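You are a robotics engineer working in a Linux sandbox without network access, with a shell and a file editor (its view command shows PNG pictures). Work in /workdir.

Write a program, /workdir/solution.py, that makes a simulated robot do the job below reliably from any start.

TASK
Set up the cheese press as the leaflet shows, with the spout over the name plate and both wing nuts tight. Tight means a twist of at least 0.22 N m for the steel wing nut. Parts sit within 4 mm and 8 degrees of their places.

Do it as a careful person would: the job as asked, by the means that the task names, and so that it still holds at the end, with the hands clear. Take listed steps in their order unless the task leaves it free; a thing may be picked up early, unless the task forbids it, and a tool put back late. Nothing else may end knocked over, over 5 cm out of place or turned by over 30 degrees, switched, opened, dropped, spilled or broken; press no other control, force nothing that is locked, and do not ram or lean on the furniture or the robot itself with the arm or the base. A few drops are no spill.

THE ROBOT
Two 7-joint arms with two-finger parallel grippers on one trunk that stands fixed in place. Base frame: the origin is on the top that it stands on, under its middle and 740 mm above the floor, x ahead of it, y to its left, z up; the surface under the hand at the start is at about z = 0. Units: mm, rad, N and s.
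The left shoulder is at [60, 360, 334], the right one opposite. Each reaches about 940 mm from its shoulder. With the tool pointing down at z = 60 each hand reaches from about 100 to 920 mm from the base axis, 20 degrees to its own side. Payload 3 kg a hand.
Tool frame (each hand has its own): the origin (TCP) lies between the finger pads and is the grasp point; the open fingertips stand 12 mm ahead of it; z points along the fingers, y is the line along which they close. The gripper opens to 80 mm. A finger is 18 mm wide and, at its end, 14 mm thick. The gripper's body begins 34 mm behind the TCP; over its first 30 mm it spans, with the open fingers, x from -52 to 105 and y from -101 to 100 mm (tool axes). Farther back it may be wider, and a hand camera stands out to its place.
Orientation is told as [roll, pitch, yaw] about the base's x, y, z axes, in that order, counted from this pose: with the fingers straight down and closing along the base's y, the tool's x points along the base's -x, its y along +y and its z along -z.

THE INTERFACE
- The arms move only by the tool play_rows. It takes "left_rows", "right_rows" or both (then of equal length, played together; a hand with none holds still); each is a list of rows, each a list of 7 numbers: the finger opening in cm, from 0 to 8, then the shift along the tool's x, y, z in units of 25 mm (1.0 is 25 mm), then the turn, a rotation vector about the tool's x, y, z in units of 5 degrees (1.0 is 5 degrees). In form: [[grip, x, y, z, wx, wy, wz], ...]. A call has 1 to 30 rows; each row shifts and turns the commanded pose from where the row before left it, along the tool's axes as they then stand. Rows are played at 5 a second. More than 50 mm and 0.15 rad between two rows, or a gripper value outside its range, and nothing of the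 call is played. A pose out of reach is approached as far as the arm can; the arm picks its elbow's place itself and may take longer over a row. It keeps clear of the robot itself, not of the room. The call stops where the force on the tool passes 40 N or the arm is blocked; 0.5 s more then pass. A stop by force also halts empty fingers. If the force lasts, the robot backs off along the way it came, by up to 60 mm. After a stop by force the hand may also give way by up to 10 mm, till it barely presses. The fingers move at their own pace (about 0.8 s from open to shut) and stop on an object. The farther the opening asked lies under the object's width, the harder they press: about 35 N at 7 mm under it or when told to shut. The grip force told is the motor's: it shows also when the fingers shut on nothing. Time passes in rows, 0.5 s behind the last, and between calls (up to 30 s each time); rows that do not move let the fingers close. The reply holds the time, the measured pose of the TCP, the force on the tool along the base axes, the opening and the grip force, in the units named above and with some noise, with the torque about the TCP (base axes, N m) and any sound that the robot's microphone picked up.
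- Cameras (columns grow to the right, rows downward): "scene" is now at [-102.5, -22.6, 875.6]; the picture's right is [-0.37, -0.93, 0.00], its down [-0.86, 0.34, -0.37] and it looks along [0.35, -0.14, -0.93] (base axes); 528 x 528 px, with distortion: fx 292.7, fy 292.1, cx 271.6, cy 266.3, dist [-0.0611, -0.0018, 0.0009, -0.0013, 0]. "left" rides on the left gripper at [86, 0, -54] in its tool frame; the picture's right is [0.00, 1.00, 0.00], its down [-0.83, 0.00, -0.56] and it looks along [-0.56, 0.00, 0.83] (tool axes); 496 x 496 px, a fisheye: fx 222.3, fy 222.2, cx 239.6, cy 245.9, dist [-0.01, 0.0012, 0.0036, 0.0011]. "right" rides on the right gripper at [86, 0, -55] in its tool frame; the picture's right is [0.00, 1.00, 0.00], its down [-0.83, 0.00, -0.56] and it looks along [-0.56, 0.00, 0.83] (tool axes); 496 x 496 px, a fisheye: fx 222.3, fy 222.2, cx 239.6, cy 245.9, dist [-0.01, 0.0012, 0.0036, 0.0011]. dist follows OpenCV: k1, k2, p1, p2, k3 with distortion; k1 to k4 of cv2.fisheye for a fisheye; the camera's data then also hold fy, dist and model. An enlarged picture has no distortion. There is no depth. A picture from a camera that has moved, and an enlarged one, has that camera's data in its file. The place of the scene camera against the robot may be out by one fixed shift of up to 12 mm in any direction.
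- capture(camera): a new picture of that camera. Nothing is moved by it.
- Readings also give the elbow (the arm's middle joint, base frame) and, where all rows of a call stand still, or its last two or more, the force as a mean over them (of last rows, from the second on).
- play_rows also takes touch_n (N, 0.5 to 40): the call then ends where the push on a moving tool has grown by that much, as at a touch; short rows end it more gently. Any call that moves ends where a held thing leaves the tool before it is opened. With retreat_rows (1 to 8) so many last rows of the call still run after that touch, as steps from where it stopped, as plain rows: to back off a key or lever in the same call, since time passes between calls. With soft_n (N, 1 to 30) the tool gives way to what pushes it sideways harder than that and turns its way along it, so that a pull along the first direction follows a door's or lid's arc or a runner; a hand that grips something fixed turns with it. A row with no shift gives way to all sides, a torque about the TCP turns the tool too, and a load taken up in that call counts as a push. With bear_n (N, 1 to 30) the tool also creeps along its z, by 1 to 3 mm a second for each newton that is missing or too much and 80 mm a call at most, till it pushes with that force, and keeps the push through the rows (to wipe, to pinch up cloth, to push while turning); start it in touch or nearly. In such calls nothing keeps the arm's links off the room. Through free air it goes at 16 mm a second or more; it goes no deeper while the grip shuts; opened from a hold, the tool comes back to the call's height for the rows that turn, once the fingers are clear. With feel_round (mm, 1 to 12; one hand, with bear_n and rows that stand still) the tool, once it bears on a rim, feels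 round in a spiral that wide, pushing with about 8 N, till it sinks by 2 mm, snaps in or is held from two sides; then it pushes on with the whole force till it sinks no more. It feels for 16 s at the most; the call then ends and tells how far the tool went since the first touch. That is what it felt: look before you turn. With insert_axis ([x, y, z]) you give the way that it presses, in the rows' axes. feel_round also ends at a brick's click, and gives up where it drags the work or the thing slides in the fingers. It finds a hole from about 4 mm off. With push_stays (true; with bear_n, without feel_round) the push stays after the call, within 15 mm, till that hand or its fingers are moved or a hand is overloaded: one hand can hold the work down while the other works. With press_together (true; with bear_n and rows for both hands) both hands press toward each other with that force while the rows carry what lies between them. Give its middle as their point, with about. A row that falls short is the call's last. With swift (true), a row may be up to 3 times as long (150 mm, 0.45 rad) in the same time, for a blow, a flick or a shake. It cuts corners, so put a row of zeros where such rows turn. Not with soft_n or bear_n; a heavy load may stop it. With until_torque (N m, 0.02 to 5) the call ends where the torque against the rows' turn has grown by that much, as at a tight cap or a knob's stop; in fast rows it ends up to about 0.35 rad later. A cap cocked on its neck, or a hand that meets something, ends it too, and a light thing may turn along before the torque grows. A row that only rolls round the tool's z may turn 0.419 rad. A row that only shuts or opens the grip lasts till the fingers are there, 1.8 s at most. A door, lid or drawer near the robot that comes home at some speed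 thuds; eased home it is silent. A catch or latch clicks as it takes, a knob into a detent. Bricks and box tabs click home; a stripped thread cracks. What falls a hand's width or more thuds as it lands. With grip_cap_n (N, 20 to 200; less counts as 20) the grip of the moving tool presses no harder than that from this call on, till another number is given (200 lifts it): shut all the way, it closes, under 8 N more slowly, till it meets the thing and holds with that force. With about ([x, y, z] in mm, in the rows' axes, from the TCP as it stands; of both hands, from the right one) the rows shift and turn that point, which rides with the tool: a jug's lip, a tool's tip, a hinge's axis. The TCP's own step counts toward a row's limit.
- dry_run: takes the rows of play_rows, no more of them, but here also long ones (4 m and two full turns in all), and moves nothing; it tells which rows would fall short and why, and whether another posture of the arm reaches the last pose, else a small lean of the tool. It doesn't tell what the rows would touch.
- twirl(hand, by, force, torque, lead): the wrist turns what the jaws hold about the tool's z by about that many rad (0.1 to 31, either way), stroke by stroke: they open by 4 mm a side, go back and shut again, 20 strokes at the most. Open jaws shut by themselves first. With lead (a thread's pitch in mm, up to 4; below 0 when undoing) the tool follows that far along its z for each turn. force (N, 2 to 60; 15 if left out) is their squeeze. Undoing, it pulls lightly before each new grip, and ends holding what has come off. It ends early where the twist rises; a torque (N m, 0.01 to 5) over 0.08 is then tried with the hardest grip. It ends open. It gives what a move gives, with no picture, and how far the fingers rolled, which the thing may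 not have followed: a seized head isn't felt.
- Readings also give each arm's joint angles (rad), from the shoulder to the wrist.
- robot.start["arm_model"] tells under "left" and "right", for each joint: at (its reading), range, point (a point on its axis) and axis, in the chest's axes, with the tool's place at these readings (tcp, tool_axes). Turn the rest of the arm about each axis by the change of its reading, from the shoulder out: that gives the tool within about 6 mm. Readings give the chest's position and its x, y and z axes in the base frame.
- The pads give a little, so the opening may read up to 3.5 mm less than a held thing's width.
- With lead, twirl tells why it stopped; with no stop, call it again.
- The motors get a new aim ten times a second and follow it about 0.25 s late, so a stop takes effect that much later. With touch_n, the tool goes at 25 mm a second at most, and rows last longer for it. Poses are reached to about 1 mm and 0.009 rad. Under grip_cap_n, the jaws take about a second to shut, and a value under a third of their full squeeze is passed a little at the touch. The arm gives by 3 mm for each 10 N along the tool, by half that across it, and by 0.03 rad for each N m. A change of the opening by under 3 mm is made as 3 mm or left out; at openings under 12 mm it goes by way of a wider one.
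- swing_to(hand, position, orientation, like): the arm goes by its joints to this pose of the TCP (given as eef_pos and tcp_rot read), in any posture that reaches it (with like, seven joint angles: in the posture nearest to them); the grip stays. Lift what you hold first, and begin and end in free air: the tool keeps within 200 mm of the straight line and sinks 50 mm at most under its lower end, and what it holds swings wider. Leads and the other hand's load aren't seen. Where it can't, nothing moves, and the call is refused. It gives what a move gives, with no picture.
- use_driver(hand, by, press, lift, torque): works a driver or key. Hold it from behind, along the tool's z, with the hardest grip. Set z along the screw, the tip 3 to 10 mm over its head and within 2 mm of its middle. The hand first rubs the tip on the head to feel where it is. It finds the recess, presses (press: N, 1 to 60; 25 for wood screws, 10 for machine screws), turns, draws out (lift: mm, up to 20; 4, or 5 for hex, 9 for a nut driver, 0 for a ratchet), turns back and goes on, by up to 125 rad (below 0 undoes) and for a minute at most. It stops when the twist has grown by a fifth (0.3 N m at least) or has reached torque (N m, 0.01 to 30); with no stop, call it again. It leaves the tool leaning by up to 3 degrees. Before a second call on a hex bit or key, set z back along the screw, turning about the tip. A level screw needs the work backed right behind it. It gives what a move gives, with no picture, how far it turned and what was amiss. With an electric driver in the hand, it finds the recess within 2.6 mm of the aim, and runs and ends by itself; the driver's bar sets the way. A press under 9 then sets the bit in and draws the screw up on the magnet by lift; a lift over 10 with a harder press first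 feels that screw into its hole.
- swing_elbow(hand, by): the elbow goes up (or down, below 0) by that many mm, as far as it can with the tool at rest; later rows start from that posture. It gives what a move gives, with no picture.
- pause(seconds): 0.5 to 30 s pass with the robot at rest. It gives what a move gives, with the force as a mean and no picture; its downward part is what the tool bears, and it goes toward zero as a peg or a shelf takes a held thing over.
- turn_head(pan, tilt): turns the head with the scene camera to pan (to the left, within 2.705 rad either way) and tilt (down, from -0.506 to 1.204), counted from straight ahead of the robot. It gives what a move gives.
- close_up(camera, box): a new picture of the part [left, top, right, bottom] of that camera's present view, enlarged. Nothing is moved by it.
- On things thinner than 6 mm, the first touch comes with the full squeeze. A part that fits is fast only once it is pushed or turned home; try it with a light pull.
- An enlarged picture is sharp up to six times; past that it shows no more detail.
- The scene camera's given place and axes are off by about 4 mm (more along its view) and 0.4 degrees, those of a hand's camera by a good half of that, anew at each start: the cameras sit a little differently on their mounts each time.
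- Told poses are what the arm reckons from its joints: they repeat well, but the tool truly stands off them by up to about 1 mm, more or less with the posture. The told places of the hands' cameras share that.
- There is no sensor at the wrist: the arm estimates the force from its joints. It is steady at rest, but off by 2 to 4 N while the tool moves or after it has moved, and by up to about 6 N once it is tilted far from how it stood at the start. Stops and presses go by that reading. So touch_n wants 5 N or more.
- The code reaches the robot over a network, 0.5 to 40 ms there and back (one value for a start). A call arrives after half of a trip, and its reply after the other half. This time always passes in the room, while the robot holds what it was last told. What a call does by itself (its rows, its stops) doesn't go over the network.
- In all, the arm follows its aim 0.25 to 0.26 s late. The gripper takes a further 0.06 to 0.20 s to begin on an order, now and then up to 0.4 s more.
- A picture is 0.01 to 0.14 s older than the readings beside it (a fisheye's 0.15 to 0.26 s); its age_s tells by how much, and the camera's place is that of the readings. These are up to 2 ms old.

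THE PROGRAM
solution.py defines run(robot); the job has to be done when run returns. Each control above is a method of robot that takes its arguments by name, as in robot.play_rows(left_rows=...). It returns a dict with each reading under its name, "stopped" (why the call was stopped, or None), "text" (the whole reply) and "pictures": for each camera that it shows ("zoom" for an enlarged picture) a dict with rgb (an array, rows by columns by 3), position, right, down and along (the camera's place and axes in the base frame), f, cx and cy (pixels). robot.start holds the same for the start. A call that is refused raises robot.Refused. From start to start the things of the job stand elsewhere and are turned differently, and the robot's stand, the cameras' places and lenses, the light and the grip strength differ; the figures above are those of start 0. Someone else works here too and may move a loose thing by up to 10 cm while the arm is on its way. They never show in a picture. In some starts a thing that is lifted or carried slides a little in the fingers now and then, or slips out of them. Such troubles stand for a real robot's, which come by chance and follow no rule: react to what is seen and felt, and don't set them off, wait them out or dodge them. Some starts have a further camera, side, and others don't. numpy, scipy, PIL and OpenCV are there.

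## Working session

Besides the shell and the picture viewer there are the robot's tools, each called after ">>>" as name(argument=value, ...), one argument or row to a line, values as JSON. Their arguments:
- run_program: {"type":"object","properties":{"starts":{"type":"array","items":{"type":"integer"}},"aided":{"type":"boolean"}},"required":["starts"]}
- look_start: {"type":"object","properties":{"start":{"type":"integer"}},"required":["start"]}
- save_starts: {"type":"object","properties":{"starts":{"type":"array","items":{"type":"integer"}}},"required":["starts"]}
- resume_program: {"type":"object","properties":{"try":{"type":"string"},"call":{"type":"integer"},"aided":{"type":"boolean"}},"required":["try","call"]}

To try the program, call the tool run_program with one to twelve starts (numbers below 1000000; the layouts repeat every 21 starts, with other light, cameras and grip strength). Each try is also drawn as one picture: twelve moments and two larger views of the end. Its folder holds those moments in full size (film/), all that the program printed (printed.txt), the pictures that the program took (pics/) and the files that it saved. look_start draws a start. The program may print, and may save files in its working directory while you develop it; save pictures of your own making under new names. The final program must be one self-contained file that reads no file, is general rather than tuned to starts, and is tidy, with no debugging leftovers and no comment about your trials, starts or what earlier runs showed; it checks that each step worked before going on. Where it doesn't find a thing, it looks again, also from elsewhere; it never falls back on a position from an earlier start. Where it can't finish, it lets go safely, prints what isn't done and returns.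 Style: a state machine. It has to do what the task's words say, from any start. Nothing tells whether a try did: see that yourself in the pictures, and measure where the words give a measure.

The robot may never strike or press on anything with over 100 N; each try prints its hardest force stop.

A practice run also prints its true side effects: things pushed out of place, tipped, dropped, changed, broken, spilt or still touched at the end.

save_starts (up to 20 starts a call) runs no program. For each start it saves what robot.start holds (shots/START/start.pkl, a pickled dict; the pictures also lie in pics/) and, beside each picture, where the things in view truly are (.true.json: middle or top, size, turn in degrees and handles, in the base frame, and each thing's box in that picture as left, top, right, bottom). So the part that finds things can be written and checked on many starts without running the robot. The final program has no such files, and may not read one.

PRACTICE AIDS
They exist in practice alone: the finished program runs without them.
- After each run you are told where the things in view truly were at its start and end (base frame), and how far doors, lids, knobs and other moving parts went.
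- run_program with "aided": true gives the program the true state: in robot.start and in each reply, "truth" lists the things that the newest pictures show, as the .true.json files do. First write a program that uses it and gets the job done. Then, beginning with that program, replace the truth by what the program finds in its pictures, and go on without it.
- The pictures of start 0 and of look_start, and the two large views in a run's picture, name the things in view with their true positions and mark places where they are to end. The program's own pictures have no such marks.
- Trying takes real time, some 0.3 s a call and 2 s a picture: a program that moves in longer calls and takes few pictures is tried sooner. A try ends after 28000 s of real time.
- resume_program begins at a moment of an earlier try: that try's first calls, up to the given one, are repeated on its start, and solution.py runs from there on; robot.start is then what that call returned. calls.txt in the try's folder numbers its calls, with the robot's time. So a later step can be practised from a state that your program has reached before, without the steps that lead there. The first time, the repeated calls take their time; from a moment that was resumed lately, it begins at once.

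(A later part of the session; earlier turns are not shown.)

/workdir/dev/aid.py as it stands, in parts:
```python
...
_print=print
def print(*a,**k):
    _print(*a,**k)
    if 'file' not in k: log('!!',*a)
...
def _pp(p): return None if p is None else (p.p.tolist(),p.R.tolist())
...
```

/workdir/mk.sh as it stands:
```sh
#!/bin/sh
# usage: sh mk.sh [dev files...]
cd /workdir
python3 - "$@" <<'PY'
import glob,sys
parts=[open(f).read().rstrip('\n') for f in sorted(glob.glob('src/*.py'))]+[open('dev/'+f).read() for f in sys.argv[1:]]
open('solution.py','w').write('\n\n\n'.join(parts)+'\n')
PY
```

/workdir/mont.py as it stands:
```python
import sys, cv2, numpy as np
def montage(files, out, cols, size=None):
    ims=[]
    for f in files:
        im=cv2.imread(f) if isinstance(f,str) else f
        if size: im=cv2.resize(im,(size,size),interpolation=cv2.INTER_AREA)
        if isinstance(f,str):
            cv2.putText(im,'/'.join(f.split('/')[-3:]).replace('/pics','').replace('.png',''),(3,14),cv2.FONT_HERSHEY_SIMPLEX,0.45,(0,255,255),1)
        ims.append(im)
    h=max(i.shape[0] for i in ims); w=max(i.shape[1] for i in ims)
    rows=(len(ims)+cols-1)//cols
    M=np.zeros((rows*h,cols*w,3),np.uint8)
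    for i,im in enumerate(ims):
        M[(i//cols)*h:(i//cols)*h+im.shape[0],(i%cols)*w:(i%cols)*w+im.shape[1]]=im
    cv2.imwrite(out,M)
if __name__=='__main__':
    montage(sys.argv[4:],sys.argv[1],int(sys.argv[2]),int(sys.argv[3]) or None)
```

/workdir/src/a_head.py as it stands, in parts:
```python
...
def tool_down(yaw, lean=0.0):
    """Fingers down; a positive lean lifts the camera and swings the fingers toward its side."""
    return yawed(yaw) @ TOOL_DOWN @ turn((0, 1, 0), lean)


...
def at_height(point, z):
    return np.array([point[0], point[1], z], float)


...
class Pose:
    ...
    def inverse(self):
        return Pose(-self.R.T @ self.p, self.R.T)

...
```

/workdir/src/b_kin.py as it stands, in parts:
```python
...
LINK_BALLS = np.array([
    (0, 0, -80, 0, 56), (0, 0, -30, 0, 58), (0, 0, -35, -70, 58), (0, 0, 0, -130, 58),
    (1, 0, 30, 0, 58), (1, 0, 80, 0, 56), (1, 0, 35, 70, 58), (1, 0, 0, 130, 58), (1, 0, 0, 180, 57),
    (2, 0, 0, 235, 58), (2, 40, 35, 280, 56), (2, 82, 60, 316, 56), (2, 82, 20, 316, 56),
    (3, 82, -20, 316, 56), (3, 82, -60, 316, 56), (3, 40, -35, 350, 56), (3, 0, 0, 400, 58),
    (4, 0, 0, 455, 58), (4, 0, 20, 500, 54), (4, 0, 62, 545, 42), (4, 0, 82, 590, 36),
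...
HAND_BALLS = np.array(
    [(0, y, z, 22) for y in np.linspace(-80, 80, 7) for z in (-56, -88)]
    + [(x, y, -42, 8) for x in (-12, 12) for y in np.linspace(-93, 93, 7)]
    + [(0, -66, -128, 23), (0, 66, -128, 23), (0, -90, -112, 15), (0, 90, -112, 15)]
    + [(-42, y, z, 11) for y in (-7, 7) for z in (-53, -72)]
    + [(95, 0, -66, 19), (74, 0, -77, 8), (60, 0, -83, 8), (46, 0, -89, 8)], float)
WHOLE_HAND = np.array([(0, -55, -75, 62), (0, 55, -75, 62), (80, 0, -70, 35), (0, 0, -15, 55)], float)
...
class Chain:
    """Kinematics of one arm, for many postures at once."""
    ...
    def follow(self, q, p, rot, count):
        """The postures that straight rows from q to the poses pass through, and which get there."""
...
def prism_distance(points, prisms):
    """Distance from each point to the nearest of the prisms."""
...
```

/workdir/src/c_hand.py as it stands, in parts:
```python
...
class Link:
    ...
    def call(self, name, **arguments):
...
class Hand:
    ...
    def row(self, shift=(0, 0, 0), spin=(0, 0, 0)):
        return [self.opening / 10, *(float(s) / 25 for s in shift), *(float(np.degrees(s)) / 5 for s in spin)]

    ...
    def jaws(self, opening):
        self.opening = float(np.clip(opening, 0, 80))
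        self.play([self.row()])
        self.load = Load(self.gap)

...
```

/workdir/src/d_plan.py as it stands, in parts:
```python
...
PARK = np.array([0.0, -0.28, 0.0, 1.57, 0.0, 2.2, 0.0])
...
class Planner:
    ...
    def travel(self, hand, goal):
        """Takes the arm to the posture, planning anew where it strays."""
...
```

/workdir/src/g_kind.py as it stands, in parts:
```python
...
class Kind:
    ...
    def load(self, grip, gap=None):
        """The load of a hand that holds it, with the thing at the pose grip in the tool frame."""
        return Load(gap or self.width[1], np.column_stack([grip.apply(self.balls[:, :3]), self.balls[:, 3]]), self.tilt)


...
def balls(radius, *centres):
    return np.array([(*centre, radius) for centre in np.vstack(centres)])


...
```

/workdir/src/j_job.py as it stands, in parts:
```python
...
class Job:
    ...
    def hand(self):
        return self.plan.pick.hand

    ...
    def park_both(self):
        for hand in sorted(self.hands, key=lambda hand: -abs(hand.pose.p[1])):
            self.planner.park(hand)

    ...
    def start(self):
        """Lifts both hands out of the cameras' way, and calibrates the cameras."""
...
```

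```bash
cd /workdir && cat > dev/x_look.py <<'E'
def run(robot):
    job=_JOB[0]=Job(robot)
    job.link.call("play_rows", **{f"{hand.side}_rows": [hand.row((0, 0, -up)) for up in (20, 40, 40)] for hand in job.hands})
    for h in job.hands:
        h.aim=h.pose
    job.park_both()
    for h in job.hands:
        job.planner.travel(h,np.array([-1.0*h.chain.mirror[1],-0.6,0,1.9,0,2.0,0]))
    for pan,tilt in ((0,0.1),(0.9,0.2),(-0.9,0.2)):
        robot.turn_head(pan=pan,tilt=tilt); robot.capture(camera='scene')
E
sh mk.sh aid.py x_look.py
```

```text
(no output)
```

>>> run_program(
  starts=[35,28,0,3],
  aided=true,
)

```text
start 35: the program ran to its end; ended at 15 s after 11 calls; force stops 0; side effects: none; picture: runs/032_start35/film.png
truly, at the start (base frame, mm): press base middle [336.0, 162.0, 110.0], turned -104.0 degrees; drip tray middle [248.0, 457.0, 10.0], turned -70.0 degrees; curd hoop middle [138.0, 176.0, 38.0], turned -57.0 degrees; follower disc middle [405.0, -261.0, 18.0], turned -117.0 degrees; pusher block middle [441.0, 474.0, 26.0], turned -58.0 degrees; press beam middle [290.0, -133.0, 11.0], turned -91.0 degrees; press spring middle [176.0, -208.0, 16.0], turned -32.0 degrees; press spring middle [236.0, -209.0, 16.0], turned 45.0 degrees; steel wing nut middle [224.0, -112.0, 9.0], turned -97.0 degrees; steel wing nut middle [413.0, -63.0, 9.0], turned 137.0 degrees; cheese press leaflet middle [616.0, -44.0, 133.0], turned -93.0 degrees; canning jar middle [690.0, 580.0, 84.0], turned -76.0 degrees; canning jar middle [680.0, 700.0, 63.0], turned -90.0 degrees; canning jar middle [540.0, 780.0, 63.0], turned -104.0 degrees
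truly, at the end (base frame, mm): press base middle [336.0, 162.0, 110.0], turned -104.0 degrees; drip tray middle [248.0, 457.0, 10.0], turned -70.0 degrees; curd hoop middle [138.0, 176.0, 38.0], turned -57.0 degrees; follower disc middle [405.0, -261.0, 18.0], turned -117.0 degrees; pusher block middle [441.0, 474.0, 26.0], turned -58.0 degrees; press beam middle [290.0, -133.0, 11.0], turned -91.0 degrees; press spring middle [176.0, -208.0, 16.0], turned -32.0 degrees; press spring middle [236.0, -209.0, 16.0], turned 45.0 degrees; steel wing nut middle [224.0, -112.0, 9.0], turned -97.0 degrees; steel wing nut middle [413.0, -63.0, 9.0], turned 137.0 degrees

start 28: the program ran to its end; ended at 15 s after 11 calls; force stops 0; side effects: none; picture: runs/032_start28/film.png
truly, at the start (base frame, mm): press base middle [372.0, 57.0, 110.0], turned -101.0 degrees; drip tray middle [488.0, 326.0, 10.0], turned -3.0 degrees; curd hoop middle [156.0, 8.0, 38.0], turned -175.0 degrees; follower disc middle [352.0, -332.0, 18.0], turned 178.0 degrees; pusher block middle [196.0, 112.0, 26.0], turned -167.0 degrees; press beam middle [439.0, -213.0, 11.0], turned 90.0 degrees; press spring middle [68.0, -104.0, 16.0], turned 14.0 degrees; press spring middle [351.0, -233.0, 16.0], turned 72.0 degrees; steel wing nut middle [256.0, -179.0, 9.0], turned 43.0 degrees; steel wing nut middle [318.0, -180.0, 9.0], turned -104.0 degrees; cheese press leaflet middle [617.0, -192.0, 133.0], turned -87.0 degrees; canning jar middle [620.0, -530.0, 63.0], turned -104.0 degrees; canning jar middle [690.0, 480.0, 84.0], turned -76.0 degrees
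truly, at the end (base frame, mm): press base middle [372.0, 57.0, 110.0], turned -101.0 degrees; drip tray middle [488.0, 326.0, 10.0], turned -3.0 degrees; curd hoop middle [156.0, 8.0, 38.0], turned -175.0 degrees; follower disc middle [352.0, -332.0, 18.0], turned 178.0 degrees; pusher block middle [196.0, 112.0, 26.0], turned -167.0 degrees; press beam middle [439.0, -213.0, 11.0], turned 90.0 degrees; press spring middle [351.0, -233.0, 16.0], turned 72.0 degrees; steel wing nut middle [256.0, -179.0, 9.0], turned 43.0 degrees; steel wing nut middle [318.0, -180.0, 9.0], turned -104.0 degrees

start 0: the program ran to its end; ended at 15 s after 11 calls; force stops 0; side effects: none; picture: runs/032_start0/film.png
truly, at the start (base frame, mm): press base middle [311.0, -94.0, 110.0], turned -93.0 degrees; drip tray middle [141.0, 159.0, 10.0], turned -54.0 degrees; curd hoop middle [522.0, -27.0, 38.0], turned 119.0 degrees; follower disc middle [173.0, -608.0, 18.0], turned -178.0 degrees; pusher block middle [327.0, 158.0, 26.0], turned -165.0 degrees; press beam middle [407.0, -448.0, 11.0], turned 57.0 degrees; press spring middle [288.0, -387.0, 16.0], turned 48.0 degrees; press spring middle [215.0, -255.0, 16.0], turned 158.0 degrees; steel wing nut middle [142.0, -194.0, 9.0], turned -22.0 degrees; steel wing nut middle [261.0, -504.0, 9.0], turned 119.0 degrees; cheese press leaflet middle [653.0, -365.0, 133.0], turned -91.0 degrees; canning jar middle [690.0, 280.0, 84.0], turned -76.0 degrees; canning jar middle [620.0, -730.0, 63.0], turned -104.0 degrees; canning jar middle [680.0, 400.0, 63.0], turned -90.0 degrees
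truly, at the end (base frame, mm): press base middle [311.0, -94.0, 110.0], turned -93.0 degrees; drip tray middle [141.0, 159.0, 10.0], turned -54.0 degrees; curd hoop middle [522.0, -27.0, 38.0], turned 119.0 degrees; follower disc middle [173.0, -608.0, 18.0], turned -178.0 degrees; pusher block middle [327.0, 158.0, 26.0], turned -165.0 degrees; press beam middle [407.0, -448.0, 11.0], turned 57.0 degrees; press spring middle [288.0, -387.0, 16.0], turned 48.0 degrees; press spring middle [215.0, -255.0, 16.0], turned 158.0 degrees; steel wing nut middle [142.0, -194.0, 9.0], turned -22.0 degrees; steel wing nut middle [261.0, -504.0, 9.0], turned 119.0 degrees

start 3: the program ran to its end; ended at 15 s after 11 calls; force stops 0; side effects: none; picture: runs/032_start3/film.png
truly, at the start (base frame, mm): press base middle [366.0, 195.0, 110.0], turned -93.0 degrees; drip tray middle [345.0, 408.0, 10.0], turned 92.0 degrees; curd hoop middle [397.0, -50.0, 38.0], turned -148.0 degrees; follower disc middle [417.0, -185.0, 18.0], turned 77.0 degrees; pusher block middle [508.0, 292.0, 26.0], turned -180.0 degrees; press beam middle [239.0, -79.0, 11.0], turned 97.0 degrees; press spring middle [135.0, 166.0, 16.0], turned 160.0 degrees; press spring middle [126.0, 103.0, 16.0], turned -148.0 degrees; steel wing nut middle [200.0, -295.0, 9.0], turned -141.0 degrees; steel wing nut middle [214.0, 134.0, 9.0], turned -175.0 degrees; cheese press leaflet middle [634.0, 42.0, 133.0], turned -91.0 degrees; canning jar middle [690.0, 580.0, 84.0], turned -76.0 degrees; canning jar middle [680.0, 700.0, 63.0], turned -90.0 degrees; canning jar middle [540.0, 780.0, 63.0], turned -104.0 degrees
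truly, at the end (base frame, mm): press base middle [366.0, 195.0, 110.0], turned -93.0 degrees; drip tray middle [345.0, 408.0, 10.0], turned 92.0 degrees; curd hoop middle [397.0, -50.0, 38.0], turned -148.0 degrees; follower disc middle [417.0, -185.0, 18.0], turned 77.0 degrees; pusher block middle [508.0, 292.0, 26.0], turned -180.0 degrees; press beam middle [239.0, -79.0, 11.0], turned 97.0 degrees; steel wing nut middle [200.0, -295.0, 9.0], turned -141.0 degrees; steel wing nut middle [214.0, 134.0, 9.0], turned -175.0 degrees
```

```bash
cd /workdir; ls runs/032_start35/pics; python3 mont.py /tmp/m.png 3 0 $(ls runs/032_start35/pics/*scene.png | tail -3) $(ls runs/032_start0/pics/*scene.png | tail -3)
```

```text
000_left.json
000_left.png
000_right.json
000_right.png
000_scene.json
000_scene.png
008_scene.json
008_scene.png
010_scene.json
010_scene.png
012_scene.json
012_scene.png
```

View /tmp/m.png

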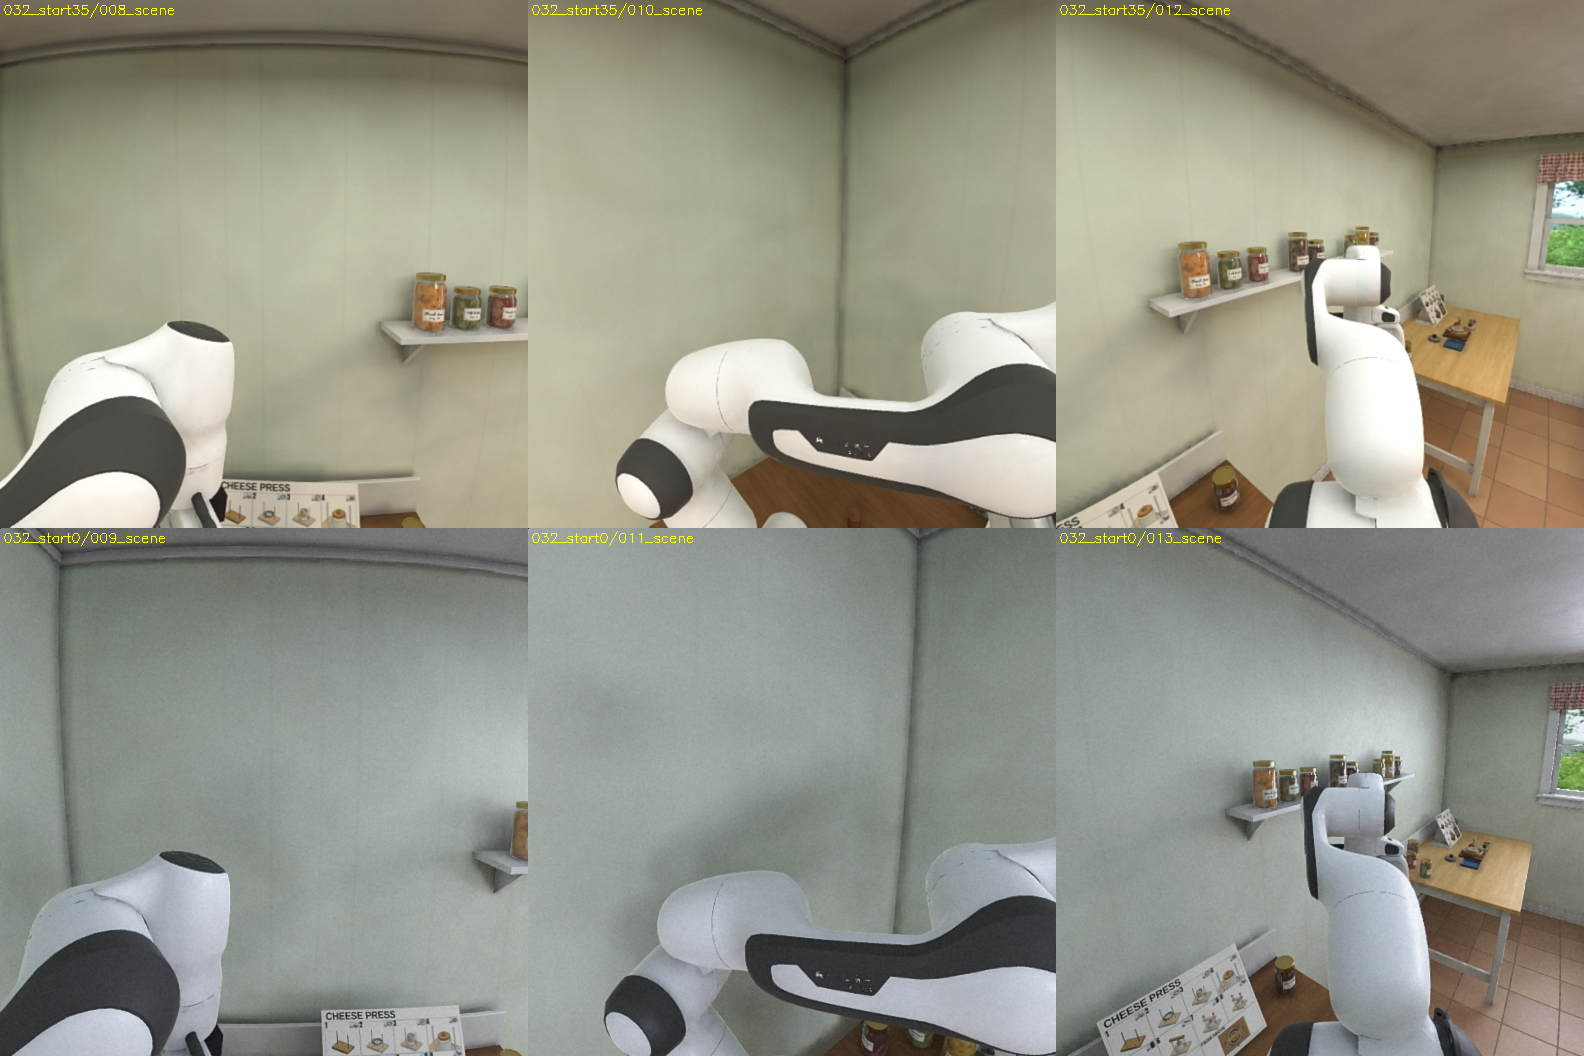

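```bash
cd /workdir && python3 - <<'E'
import cv2,numpy as np
a=cv2.imread('runs/032_start35/pics/008_scene.png')[260:380,360:480]
b=cv2.imread('runs/032_start0/pics/009_scene.png')[260:380,408:528]
c=cv2.imread('runs/032_start35/pics/012_scene.png')[230:350,70:190]
cv2.imwrite('/tmp/m.png',np.hstack([cv2.resize(i,None,fx=4,fy=4,interpolation=cv2.INTER_CUBIC) for i in (a,b,c)]))
E
cat runs/032_start35/pics/008_scene.json; cat runs/032_start0/pics/009_scene.json
```

```text
{"position": [-54.8, 0.0, 976.8], "right": [0.0004, -1.0, 0.0], "down": [-0.0978, 0.0, -0.9952], "along": [0.9952, 0.0004, -0.0978], "f": 273.9, "cx": 271.6, "cy": 266.3, "fy": 273.3, "dist": [-0.0611, -0.0018, 0.0009, -0.0013, 0], "model": "radial", "age_s": 0.035}{"position": [-54.8, -0.1, 976.7], "right": [-0.0014, -1.0, 0.0], "down": [-0.0987, 0.0001, -0.9951], "along": [0.9951, -0.0014, -0.0987], "f": 292.7, "cx": 271.6, "cy": 266.3, "fy": 292.1, "dist": [-0.0611, -0.0018, 0.0009, -0.0013, 0], "model": "radial", "age_s": 0.044}
```

View /tmp/m.png

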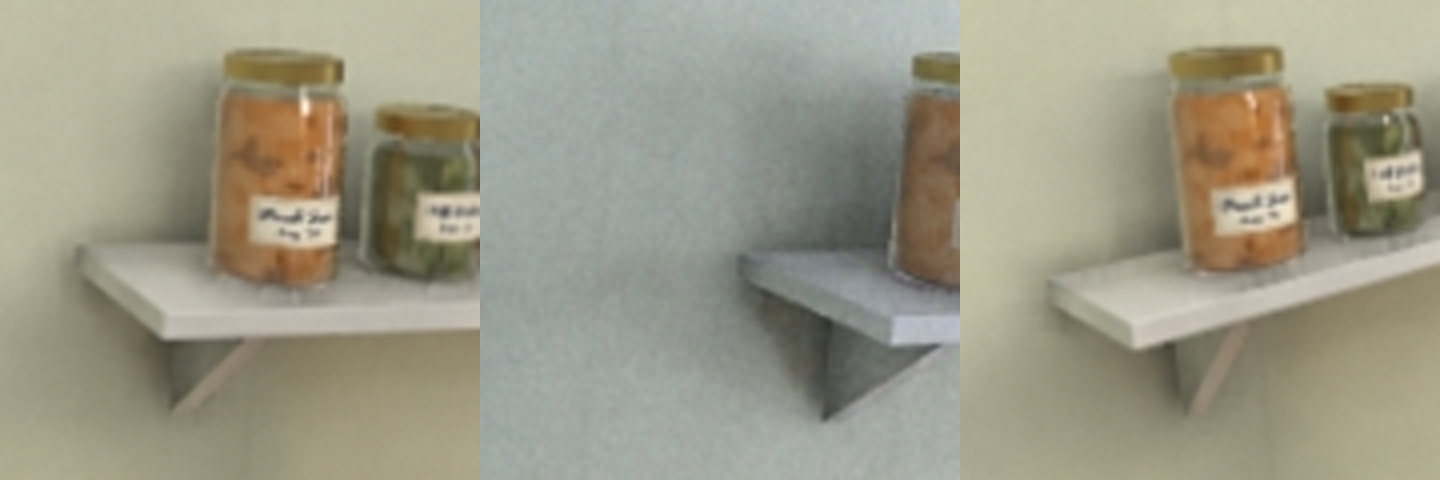

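```bash
cd /workdir && python3 - <<'E'
import cv2,json,numpy as np
def ray(f,px):
    p=json.load(open(f)); K=np.array([[p['f'],0,p['cx']],[0,p['fy'],p['cy']],[0,0,1]])
    u=cv2.undistortPoints(np.array([[px]],float),K,np.array(p['dist']))[0,0]
    d=u[0]*np.array(p['right'])+u[1]*np.array(p['down'])+np.array(p['along']); return np.array(p['position']),d/np.linalg.norm(d)
A='runs/032_start35/pics/008_scene.json';B='runs/032_start0/pics/009_scene.json'
for name,a,b in (('front top',(163,318),(892-480,317)),('front bottom',(163,338),(892-480,343)),('back top',(78,247),(740-480,255)),('bracket tip',(172,413),(823-480,420)),('jar top',(224,53),(914-480,57))):
    o1,d1=ray(A,(360+a[0]/4-.4,260+a[1]/4-.4)); o2,d2=ray(B,(408+b[0]/4-.4,260+b[1]/4-.4)); o2=o2+(0,300,0)
    t=np.linalg.lstsq(np.c_[d1,-d2],o2-o1,rcond=None)[0]; print(name,(o1+t[0]*d1).round(),(o2+t[1]*d2).round())
E
grep -h "=clutter" runs/031_start35/log.txt runs/031_start0/log.txt | cut -c1-40 | sort | uniq -c
```

```text
front top [ 693. -370.  693.] [ 695. -370.  699.]
front bottom [ 693. -371.  678.] [ 694. -371.  680.]
back top [ 866. -375.  693.] [ 866. -375.  693.]
bracket tip [ 867. -470.  537.] [ 870. -470.  543.]
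jar top [ 801. -462.  872.] [ 801. -462.  869.]
      1 =clutter 565.0 [[566.0, 493.0, 0.0, 62.0
      1 =clutter 565.0 [[566.0, 493.0, 1.0, 61.0
      1 =clutter 862.9999999999999 [[550.0, 812.
      2 =clutter 862.9999999999999 [[550.0, 813.
      1 =clutter 862.9999999999999 [[551.0, 811.
      1 =clutter 862.9999999999999 [[553.0, 806.
      1 =clutter 862.9999999999999 [[554.0, 805.
```

```bash
cd /workdir && for s in 0 40; do n=$(grep -n "^!!.*fell short" runs/031_start$s/log.txt | head -1 | cut -d: -f1); sed -n "$((n-22)),$((n+8))p" runs/031_start$s/log.txt | grep -v "pic \|cpu" | cut -c1-480; echo; done; python3 - <<'E'
import pickle,numpy as np
for s in range(20):
    d=pickle.load(open(f'/workdir/shots/{s}/start.pkl','rb')); print(d['left_eef_pos'],d['right_eef_pos'],end=' | ')
E
```

```text
=refit spring True m0.92 n104 at [ 214.5 -254.9   16. ] err [-0.5  0.1  0. ] yaw -119/158.0 tilt 0/0
STATE choose call 395 t375 placed 6 setbacks 0
=plan spring left cost 4.5 (2.1 2.2) press grasp [ 0.  0. 28.] lean 0.00 [ 0.71  0.67  0.66  1.87 -0.56  0.8   0.11] [ 0.74  0.21  0.43  1.95 -0.1   1.    0.11]
STATE approach call 395 t375 placed 6 setbacks 0
  #396 swing l t377.2 p[215.0, -255.2, 118.1] r[0.0, -0.005, -1.559] F[0.1, 0.6, -0.1] T[-0.18, 0.18, -0.1] g39.6/0   qerr 0.02 [ 0.73  0.66  0.64  1.87 -0.54  0.79  0.1 ]
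  #397 play_ l t377.9 p[214.9, -255.3, 118.1] r[0.0, -0.005, -1.559] F[0.0, 0.4, 0.0] T[-0.16, 0.17, -0.11] g39.6/0    
   locate m0.92 n104 moved [0.4 0.1 0. ] 1.8deg
=refit spring True m0.92 n104 at [ 214.9 -254.9   16. ] err [-0.1  0.1  0. ] yaw -86/158.0 tilt 0/0
  #401 play_ l t379.8 p[215.1, -255.3, 118.2] r[0.0, -0.005, -1.496] F[1.5, -0.8, -0.4] T[0.0, 0.12, -0.18] g39.6/0    
  #402 play_ l t380.7 p[215.1, -255.1, 114.4] r[0.0, -0.005, -1.498] F[0.2, 0.3, -0.9] T[-0.15, 0.1, -0.05] g39.6/0 {'touch_n': 8} ["left hand out of reach, approached as far as the arm can: row 2 (row 2: the arm would meet the robot's body; short by 5.0 mm and 0"]  
   locate m0.92 n104 moved [-0.4 -0.3  0. ] 12.5deg
=refit spring True m0.92 n104 at [ 214.5 -255.1   16. ] err [-0.5 -0.1  0. ] yaw -72/158.0 tilt 0/0
STATE grasp call 405 t382 placed 6 setbacks 0
  #406 play_ l t382.6 p[215.2, -255.1, 114.4] r[0.0, -0.005, -1.498] F[0.4, 0.2, -1.0] T[-0.15, 0.12, -0.05] g39.6/0  ["left hand out of reach, approached as far as the arm can: row 1 (row 1: the arm would meet the robot's body; short by 0.0 mm and 0"]  
!! grasp: the left arm fell short of its aim
STATE recover call 406 t383 placed 6 setbacks 1
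  #408 play_ l t386.4 p[214.8, -254.9, 154.7] r[0.0, -0.005, -1.498] F[-0.4, 0.1, -2.0] T[0.03, 0.02, -0.4] g39.6/0    
  #409 play_ l t387.9 p[214.7, -255.0, 195.3] r[0.0, -0.005, -1.498] F[0.1, -0.3, 0.4] T[-0.07, 0.22, -0.14] g39.6/0  ['left hand out of reach, approached as far as the arm can: row 5 (row 5: the arm would meet the other arm; short by 5.0 mm and 0.0 ']  
!! recover: the left arm fell short of its aim
STATE recover call 409 t388 placed 6 setbacks 2
  #411 play_ l t391.2 p[214.7, -255.0, 195.2] r[0.0, -0.005, -1.498] F[-0.1, -0.4, 0.2] T[-0.04, 0.19, -0.14] g39.6/0  ['left hand out of reach, approached as far as the arm can: row 1 (row 1: the arm would meet the other arm; short by 7.0 mm and 0.0 ']  

STATE choose call 125 t131 placed 2 setbacks 0
=plan follower left cost 6.6 (0.2 4.8) press grasp [ 0.  0. 30.] lean 0.30 [1.03 0.37 0.42 2.24 0.29 0.54 1.43] [ 1.03 -0.36  0.01  2.55  0.24  1.17  0.69]
STATE approach call 125 t131 placed 2 setbacks 0
  #126 swing r t135.0 p[409.5, -360.0, 621.6] r[0.0, 0.347, -0.002] F[0.6, -0.5, -0.8] T[-0.04, -0.11, -0.17] g15.8/0   qerr 0.01 [-0.01 -0.28  0.    1.57  0.    2.2   0.  ]
  #127 swing l t137.0 p[442.1, -15.0, 363.1] r[0.016, 0.236, 0.035] F[0.7, -0.1, -0.1] T[-0.04, 0.08, -0.02] g16.1/0   qerr 0.20 [0.33 0.05 0.4  1.9  0.13 1.38 0.73]
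  #128 swing l t138.8 p[99.9, -188.9, 120.0] r[0.002, 0.3, 0.262] F[0.3, -0.1, -0.7] T[-0.12, -0.01, -0.11] g16.1/0   qerr 0.01 [1.02 0.37 0.42 2.24 0.29 0.54 1.43]
  #129 play_ l t140.0 p[100.1, -188.9, 119.9] r[0.002, 0.3, 0.262] F[0.4, -0.1, -0.7] T[-0.11, 0.01, -0.11] g45.1/0    
   locate m0.76 n117 moved [-3.  -0.7  0. ] 0.2deg
=refit follower True m0.76 n117 at [  97.1 -189.7   17.5] err [-0.9  1.3 -0.5] yaw 15/-43.0 tilt 0/0
  #133 play_ l t141.9 p[97.1, -189.6, 119.9] r[0.002, 0.3, 0.27] F[0.3, -0.6, -0.7] T[-0.09, -0.01, -0.14] g45.1/0    
  #134 play_ l t142.8 p[97.2, -189.6, 116.6] r[0.002, 0.3, 0.269] F[-0.1, -1.0, -1.0] T[-0.09, -0.13, -0.04] g45.1/0 {'touch_n': 8} ["left hand out of reach, approached as far as the arm can: row 2 (row 2: the arm would meet the robot's body; short by 5.0 mm and 0"]  
   locate m0.74 n117 moved [ 0.3 -0.2  0. ] -4.3deg
=refit follower True m0.74 n117 at [  97.4 -189.9   17.5] err [-0.6  1.1 -0.5] yaw 11/-43.0 tilt 0/0
STATE grasp call 137 t144 placed 2 setbacks 0
  #138 play_ l t144.7 p[97.3, -189.6, 116.6] r[0.002, 0.3, 0.26] F[0.2, -0.4, -0.9] T[-0.16, -0.11, -0.1] g45.1/0  ["left hand out of reach, approached as far as the arm can: row 1 (row 1: the arm would meet the robot's body; short by 0.0 mm and 0"]  
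!! grasp: the left arm fell short of its aim
STATE recover call 138 t145 placed 2 setbacks 1
  #140 play_ l t148.5 p[96.7, -189.3, 156.4] r[0.002, 0.3, 0.262] F[-0.2, -1.3, -1.1] T[0.04, -0.08, -0.13] g45.1/0    
  #141 play_ l t149.9 p[97.3, -189.7, 199.6] r[0.002, 0.3, 0.262] F[1.1, -1.5, -1.5] T[0.05, 0.08, -0.07] g45.1/0    
  #142 play_ l t150.8 p[97.2, -189.7, 211.6] r[0.0, 0.3, 0.262] F[0.7, -0.5, 0.9] T[0.03, -0.08, -0.12] g45.1/0  ['left hand out of reach, approached as far as the arm can: row 2 (row 2: the arm would meet the other arm; short by 6.0 mm and 0.0 ']  
!! recover: the left arm fell short of its aim
STATE recover call 142 t151 placed 2 setbacks 2
  #144 play_ l t154.1 p[97.1, -189.6, 211.3] r[0.002, 0.3, 0.262] F[0.7, -0.5, 1.0] T[0.01, -0.09, -0.14] g45.1/0  ['left hand out of reach, approached as far as the arm can: row 1 (row 1: the arm would meet the other arm; short by 7.0 mm and 0.0 ']  

[586.4, 100.4, 343.3] [460.8, -488.6, 299.1] | [554.1, 79.2, 286.3] [364.9, -371.0, 344.8] | [484.6, -25.2, 278.5] [427.4, -520.9, 313.8] | [505.7, 430.2, 292.6] [553.0, -48.7, 329.2] | [635.1, -4.1, 323.0] [402.3, -484.2, 345.0] | [464.4, 516.4, 250.1] [648.7, -21.3, 332.9] | [331.8, 433.2, 343.8] [582.4, 69.4, 341.4] | [528.5, 208.9, 276.1] [501.3, -249.9, 256.2] | [511.6, -102.0, 265.3] [461.4, -507.9, 287.4] | [530.1, -61.6, 347.4] [69.1, -779.7, 298.8] | [584.5, -78.1, 334.9] [450.0, -499.0, 309.5] | [530.4, -94.8, 290.9] [364.3, -374.8, 277.7] | [303.7, 469.8, 347.3] [598.7, 58.4, 255.8] | [584.2, 1.6, 347.7] [573.4, -360.3, 240.8] | [522.1, 423.5, 307.8] [589.0, -18.7, 334.0] | [363.3, 446.3, 285.2] [548.8, 81.9, 351.4] | [541.6, 373.5, 327.2] [546.4, -54.2, 259.5] | [487.5, 221.0, 307.5] [631.0, -247.5, 354.6] | [568.4, -106.5, 293.3] [69.3, -779.8, 359.9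] | [603.1, 53.2, 261.6] [427.1, -385.0, 349.1] | 
```

```bash
cd /workdir && cat > /tmp/t.py <<'E'
import sys; sys.path.insert(0,'/workdir')
import numpy as np, solution as S
from scipy.spatial.transform import Rotation
np.set_printoptions(precision=1,suppress=True,linewidth=200)
c=S.Chain('left',S.RANGES); m=S.Chain('right',S.RANGES)
mate=m.balls(S.PARK[None],S.WHOLE_HAND)[0]; mr=np.r_[S.LINK_BALLS[:,4],S.WHOLE_HAND[:,3]]
for q,p,r in (([0.73,0.66,0.64,1.87,-0.54,0.79,0.1],[215.1,-255.1,114.4],[0,0,-1.498]),([0.73,0.66,0.64,1.87,-0.54,0.79,0.1],[215.1,-255.1,195],[0,0,-1.498]),([1.02,0.37,0.42,2.24,0.29,0.54,1.43],[97.2,-189.6,116.6],[0,0.3,0.27]),([1.02,0.37,0.42,2.24,0.29,0.54,1.43],[97.2,-189.6,211.6],[0,0.3,0.27])):
    R=Rotation.from_euler('xyz',r).as_matrix()@S.TOOL_DOWN
    q=c.follow(np.array([q]),np.array([p]),R[None],6)[0][0,-1]
    b=c.balls(q[None],S.HAND_BALLS)[0]; rr=np.r_[S.LINK_BALLS[:,4],S.HAND_BALLS[:,3]]
    d=S.prism_distance(b,S.ROBOT_SOLIDS)-rr; d[:9]=999
    D=np.linalg.norm(b[:,None]-mate,axis=2)-rr[:,None]-mr
    print(p,'body',[(int(i),b[i].round().tolist(),int(d[i])) for i in np.argsort(d)[:4]])
    print('    mate',[(int(i),b[i].round().tolist(),int(D[i].argmin()),int(D[i].min())) for i in np.argsort(D.min(1))[:3]])
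E
python3 /tmp/t.py; grep -rh "dry_run" dev/old/*.py | head -5; grep -h "would meet" -r runs/*/printed.txt runs/*/log.txt | sed 's/.*the arm would/would/' | cut -c1-40 | sort | uniq -c
```

```text
[215.1, -255.1, 114.4] body [(44, [123.0, -274.0, 156.0], 40), (30, [135.0, -261.0, 170.0], 44), (31, [135.0, -261.0, 202.0], 44), (60, [125.0, -262.0, 226.0], 50)]
    mate [(22, [141.0, -160.0, 321.0], 5, 39), (31, [135.0, -261.0, 202.0], 3, 44), (60, [125.0, -262.0, 226.0], 3, 47)]
[215.1, -255.1, 195] body [(44, [123.0, -274.0, 237.0], 53), (30, [135.0, -261.0, 251.0], 61), (51, [121.0, -250.0, 237.0], 69), (45, [154.0, -272.0, 237.0], 72)]
    mate [(60, [125.0, -262.0, 307.0], 5, 2), (58, [149.0, -260.0, 323.0], 5, 13), (31, [135.0, -261.0, 283.0], 5, 14)]
[97.2, -189.6, 116.6] body [(51, [123.0, -279.0, 160.0], 36), (30, [134.0, -262.0, 170.0], 42), (31, [144.0, -260.0, 201.0], 50), (44, [145.0, -273.0, 153.0], 55)]
    mate [(27, [156.0, -173.0, 314.0], 5, 41), (28, [145.0, -176.0, 278.0], 5, 43), (51, [123.0, -279.0, 160.0], 3, 45)]
[97.2, -189.6, 211.6] body [(51, [123.0, -279.0, 255.0], 63), (30, [134.0, -262.0, 265.0], 69), (44, [145.0, -273.0, 248.0], 71), (20, [48.0, -44.0, 515.0], 74)]
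    mate [(66, [29.0, -209.0, 303.0], 5, 9), (31, [144.0, -260.0, 296.0], 5, 16), (67, [51.0, -202.0, 307.0], 5, 18)]
    r=x.call('dry_run',right_rows=[[8,4,0,12,0,0,0]]); print(r)
    r=x.call('dry_run',right_rows=[[8,0,-9,12,0,0,0]]); print(r)
      1 would meet the other arm; short by 5.0 m
      1 would meet the other arm; short by 6.0 m
     18 would meet the other arm; short by 7.0 m
      2 would meet the robot's body; short by 0.
      1 would meet the robot's body; short by 14
      1 would meet the robot's body; short by 22
      2 would meet the robot's body; short by 5.
```

```bash
cd /workdir && cat > dev/x_probe.py <<'E'
def run(robot):
    job=_JOB[0]=Job(robot)
    job.link.call("play_rows", **{f"{hand.side}_rows": [hand.row((0, 0, -up)) for up in (20, 40, 40)] for hand in job.hands})
    for h in job.hands:
        h.aim=h.pose
    job.park_both()
    h=job.hands[1]; out=[]; rng=np.random.default_rng(1)
    h.jaws(45)
    q0=np.array([0.5,-0.1,0,2.2,0,0.85,-0.3]); job.planner.travel(h,q0); h.aim=h.pose
    def row(a,b):
        d=a.inverse()@b; return h.row(d.p,Rotation.from_matrix(d.R).as_rotvec())
    for k in range(330):
        tgt=np.array([(60,-360),(60,360),(0,0)][k%3],float)
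        ang=rng.uniform(*[(0.2,1.6),(-1.6,-0.3),(-1.3,0.8)][k%3])
        z=rng.choice([15,15,40,80,130,200,260]); yaw=rng.uniform(-1.7,3.0); lean=rng.choice([0,0,0,0.3,-0.3,0.6])
        d=np.array([np.cos(ang),np.sin(ang),0]); R=tool_down(yaw,lean)
        c=at_height(tgt,z); a=Pose(c+d*290,R); b=Pose(c+d*70,R)
        mid=Pose(np.array([400,0.5*a.p[1],200.]),tool_down(yaw/2))
        r=robot.dry_run(right_rows=[row(h.pose,mid),row(mid,a),row(a,b)])
        out.append(dict(k=k,mid=_pp(mid),a=_pp(a),b=_pp(b),text=r['text'],q=h.q))
        if k<3: _print(r)
    _pickle.dump(out,open('probe.pkl','wb'))
E
sh mk.sh aid.py x_probe.py
```

```text
(no output)
```

>>> run_program(
  starts=[0],
  aided=true,
)

```text
start 0: the program ran to its end; ended at 12 s after 335 calls; force stops 0; side effects: none; picture: runs/033_start0/film.png
truly, at the start (base frame, mm): press base middle [311.0, -94.0, 110.0], turned -93.0 degrees; drip tray middle [141.0, 159.0, 10.0], turned -54.0 degrees; curd hoop middle [522.0, -27.0, 38.0], turned 119.0 degrees; follower disc middle [173.0, -608.0, 18.0], turned -178.0 degrees; pusher block middle [327.0, 158.0, 26.0], turned -165.0 degrees; press beam middle [407.0, -448.0, 11.0], turned 57.0 degrees; press spring middle [288.0, -387.0, 16.0], turned 48.0 degrees; press spring middle [215.0, -255.0, 16.0], turned 158.0 degrees; steel wing nut middle [142.0, -194.0, 9.0], turned -22.0 degrees; steel wing nut middle [261.0, -504.0, 9.0], turned 119.0 degrees; cheese press leaflet middle [653.0, -365.0, 133.0], turned -91.0 degrees; canning jar middle [690.0, 280.0, 84.0], turned -76.0 degrees; canning jar middle [620.0, -730.0, 63.0], turned -104.0 degrees; canning jar middle [680.0, 400.0, 63.0], turned -90.0 degrees
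truly, at the end (base frame, mm): press base middle [311.0, -94.0, 110.0], turned -93.0 degrees; drip tray middle [141.0, 159.0, 10.0], turned -54.0 degrees; curd hoop middle [522.0, -27.0, 38.0], turned 119.0 degrees; pusher block middle [327.0, 158.0, 26.0], turned -165.0 degrees; press beam middle [407.0, -448.0, 11.0], turned 57.0 degrees; press spring middle [288.0, -387.0, 16.0], turned 48.0 degrees; press spring middle [215.0, -255.0, 16.0], turned 158.0 degrees; steel wing nut middle [142.0, -194.0, 9.0], turned -22.0 degrees; steel wing nut middle [261.0, -504.0, 9.0], turned 119.0 degrees; cheese press leaflet middle [653.0, -365.0, 133.0], turned -91.0 degrees
entre': [142.0, -194.0, 9.0], 'size': [42.0, 17.0, 23.0], 'yaw': -22.0, 'tilt': 90, 'foot_top_z': [0.0, 17.0]}, {'name': 'steel wing nut', 'centre': [261.0, -504.0, 9.0], 'size': [42.0, 17.0, 23.0], 'yaw': 119.0, 'tilt': 90, 'foot_top_z': [0.0, 17.0]}, {'name': 'cheese press leaflet', 'centre': [653.0, -365.0, 133.0], 'size': [420.0, 193.0, 265.0], 'yaw': -91.0, 'tilt': 0, 'foot_top_z': [0.0, 265.0]}], 'pictures': {}}
{'stopped': None, 'text': "right hand would fall short: row 3 (row 3: the arm would meet the robot's body; short by 34.0 mm and 0.0 rad; no clear posture reaches the last pose from here; it does with the tool turned by [-0.401, 0.332, 0.0] rad about the base axes)", 'right hand would fall short': "row 3 (row 3: the arm would meet the robot's body; short by 34.0 mm and 0.0 rad; no clear posture reaches the last pose from here; it does with the tool turned by [-0.401, 0.332, 0.0] rad about the base axes)", 'truth': [{'name': 'press base', 'centre': [311.0, -94.0, 110.0], 'size': [250.0, 170.0, 220.0], 'yaw': -93.0, 'tilt': 0, 'foot_top_z': [0.0, 220.0]}, {'name': 'drip tray', 'centre': [141.0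, 159.0, 10.0], 'size': [132.0, 160.0, 20.0], 'yaw': -54.0, 'tilt': 0, 'foot_top_z': [0.0, 20.0]}, {'name': 'curd hoop', 'centre': [522.0, -27.0, 38.0], 'size': [92.0, 92.0, 75.0], 'yaw': 119.0, 'tilt': 0, 'foot_top_z': [0.0, 75.0]}, {'name': 'follower disc', 'centre': [173.0, -608.0, 18.0], 'size': [83.0, 83.0, 35.0], 'yaw': -178.0, 'tilt': 0, 'foot_top_z': [0.0, 35.0]}, {'name': 'pusher block', 'centre': [327.0, 158.0, 26.0], 'size': [42.0, 42.0, 52.0], 'yaw': -165.0, 'tilt': 0, 'foot_top_z': [0.0, 52.0]}, {'name': 'press beam', 'centre': [407.0, -448.0, 11.0], 'size': [220.0, 34.0, 22.0], 'yaw': 57.0, 'tilt': 0, 'foot_top_z': [0.0, 22.0]}, {'name': 'press spring', 'centre': [288.0, -387.0, 16.0], 'size': [18.0, 18.0, 32.0], 'yaw': 48.0, 'tilt': 0, 'foot_top_z': [0.0, 32.0]}, {'name': 'press spring', 'centre': [215.0, -255.0, 16.0], 'size': [18.0, 18.0, 32.0], 'yaw': 158.0, 'tilt': 0, 'foot_top_z': [0.0, 32.0]}, {'name': 'steel wing nut', 'centre': [142.0, -194.0, 9.0], 'size': [42.0, 17.0, 23.0], 'yaw': -22.0, 'tilt': 90, 'foot_top_z': [0.0, 17.0]}, {'name': 'steel wing nut', 'centre': [261.0, -504.0, 9.0], 'size': [42.0, 17.0, 23.0], 'yaw': 119.0, 'tilt': 90, 'foot_top_z': [0.0, 17.0]}, {'name': 'cheese press leaflet', 'centre': [653.0, -365.0, 133.0], 'size': [420.0, 193.0, 265.0], 'yaw': -91.0, 'tilt': 0, 'foot_top_z': [0.0, 265.0]}], 'pictures': {}}
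```

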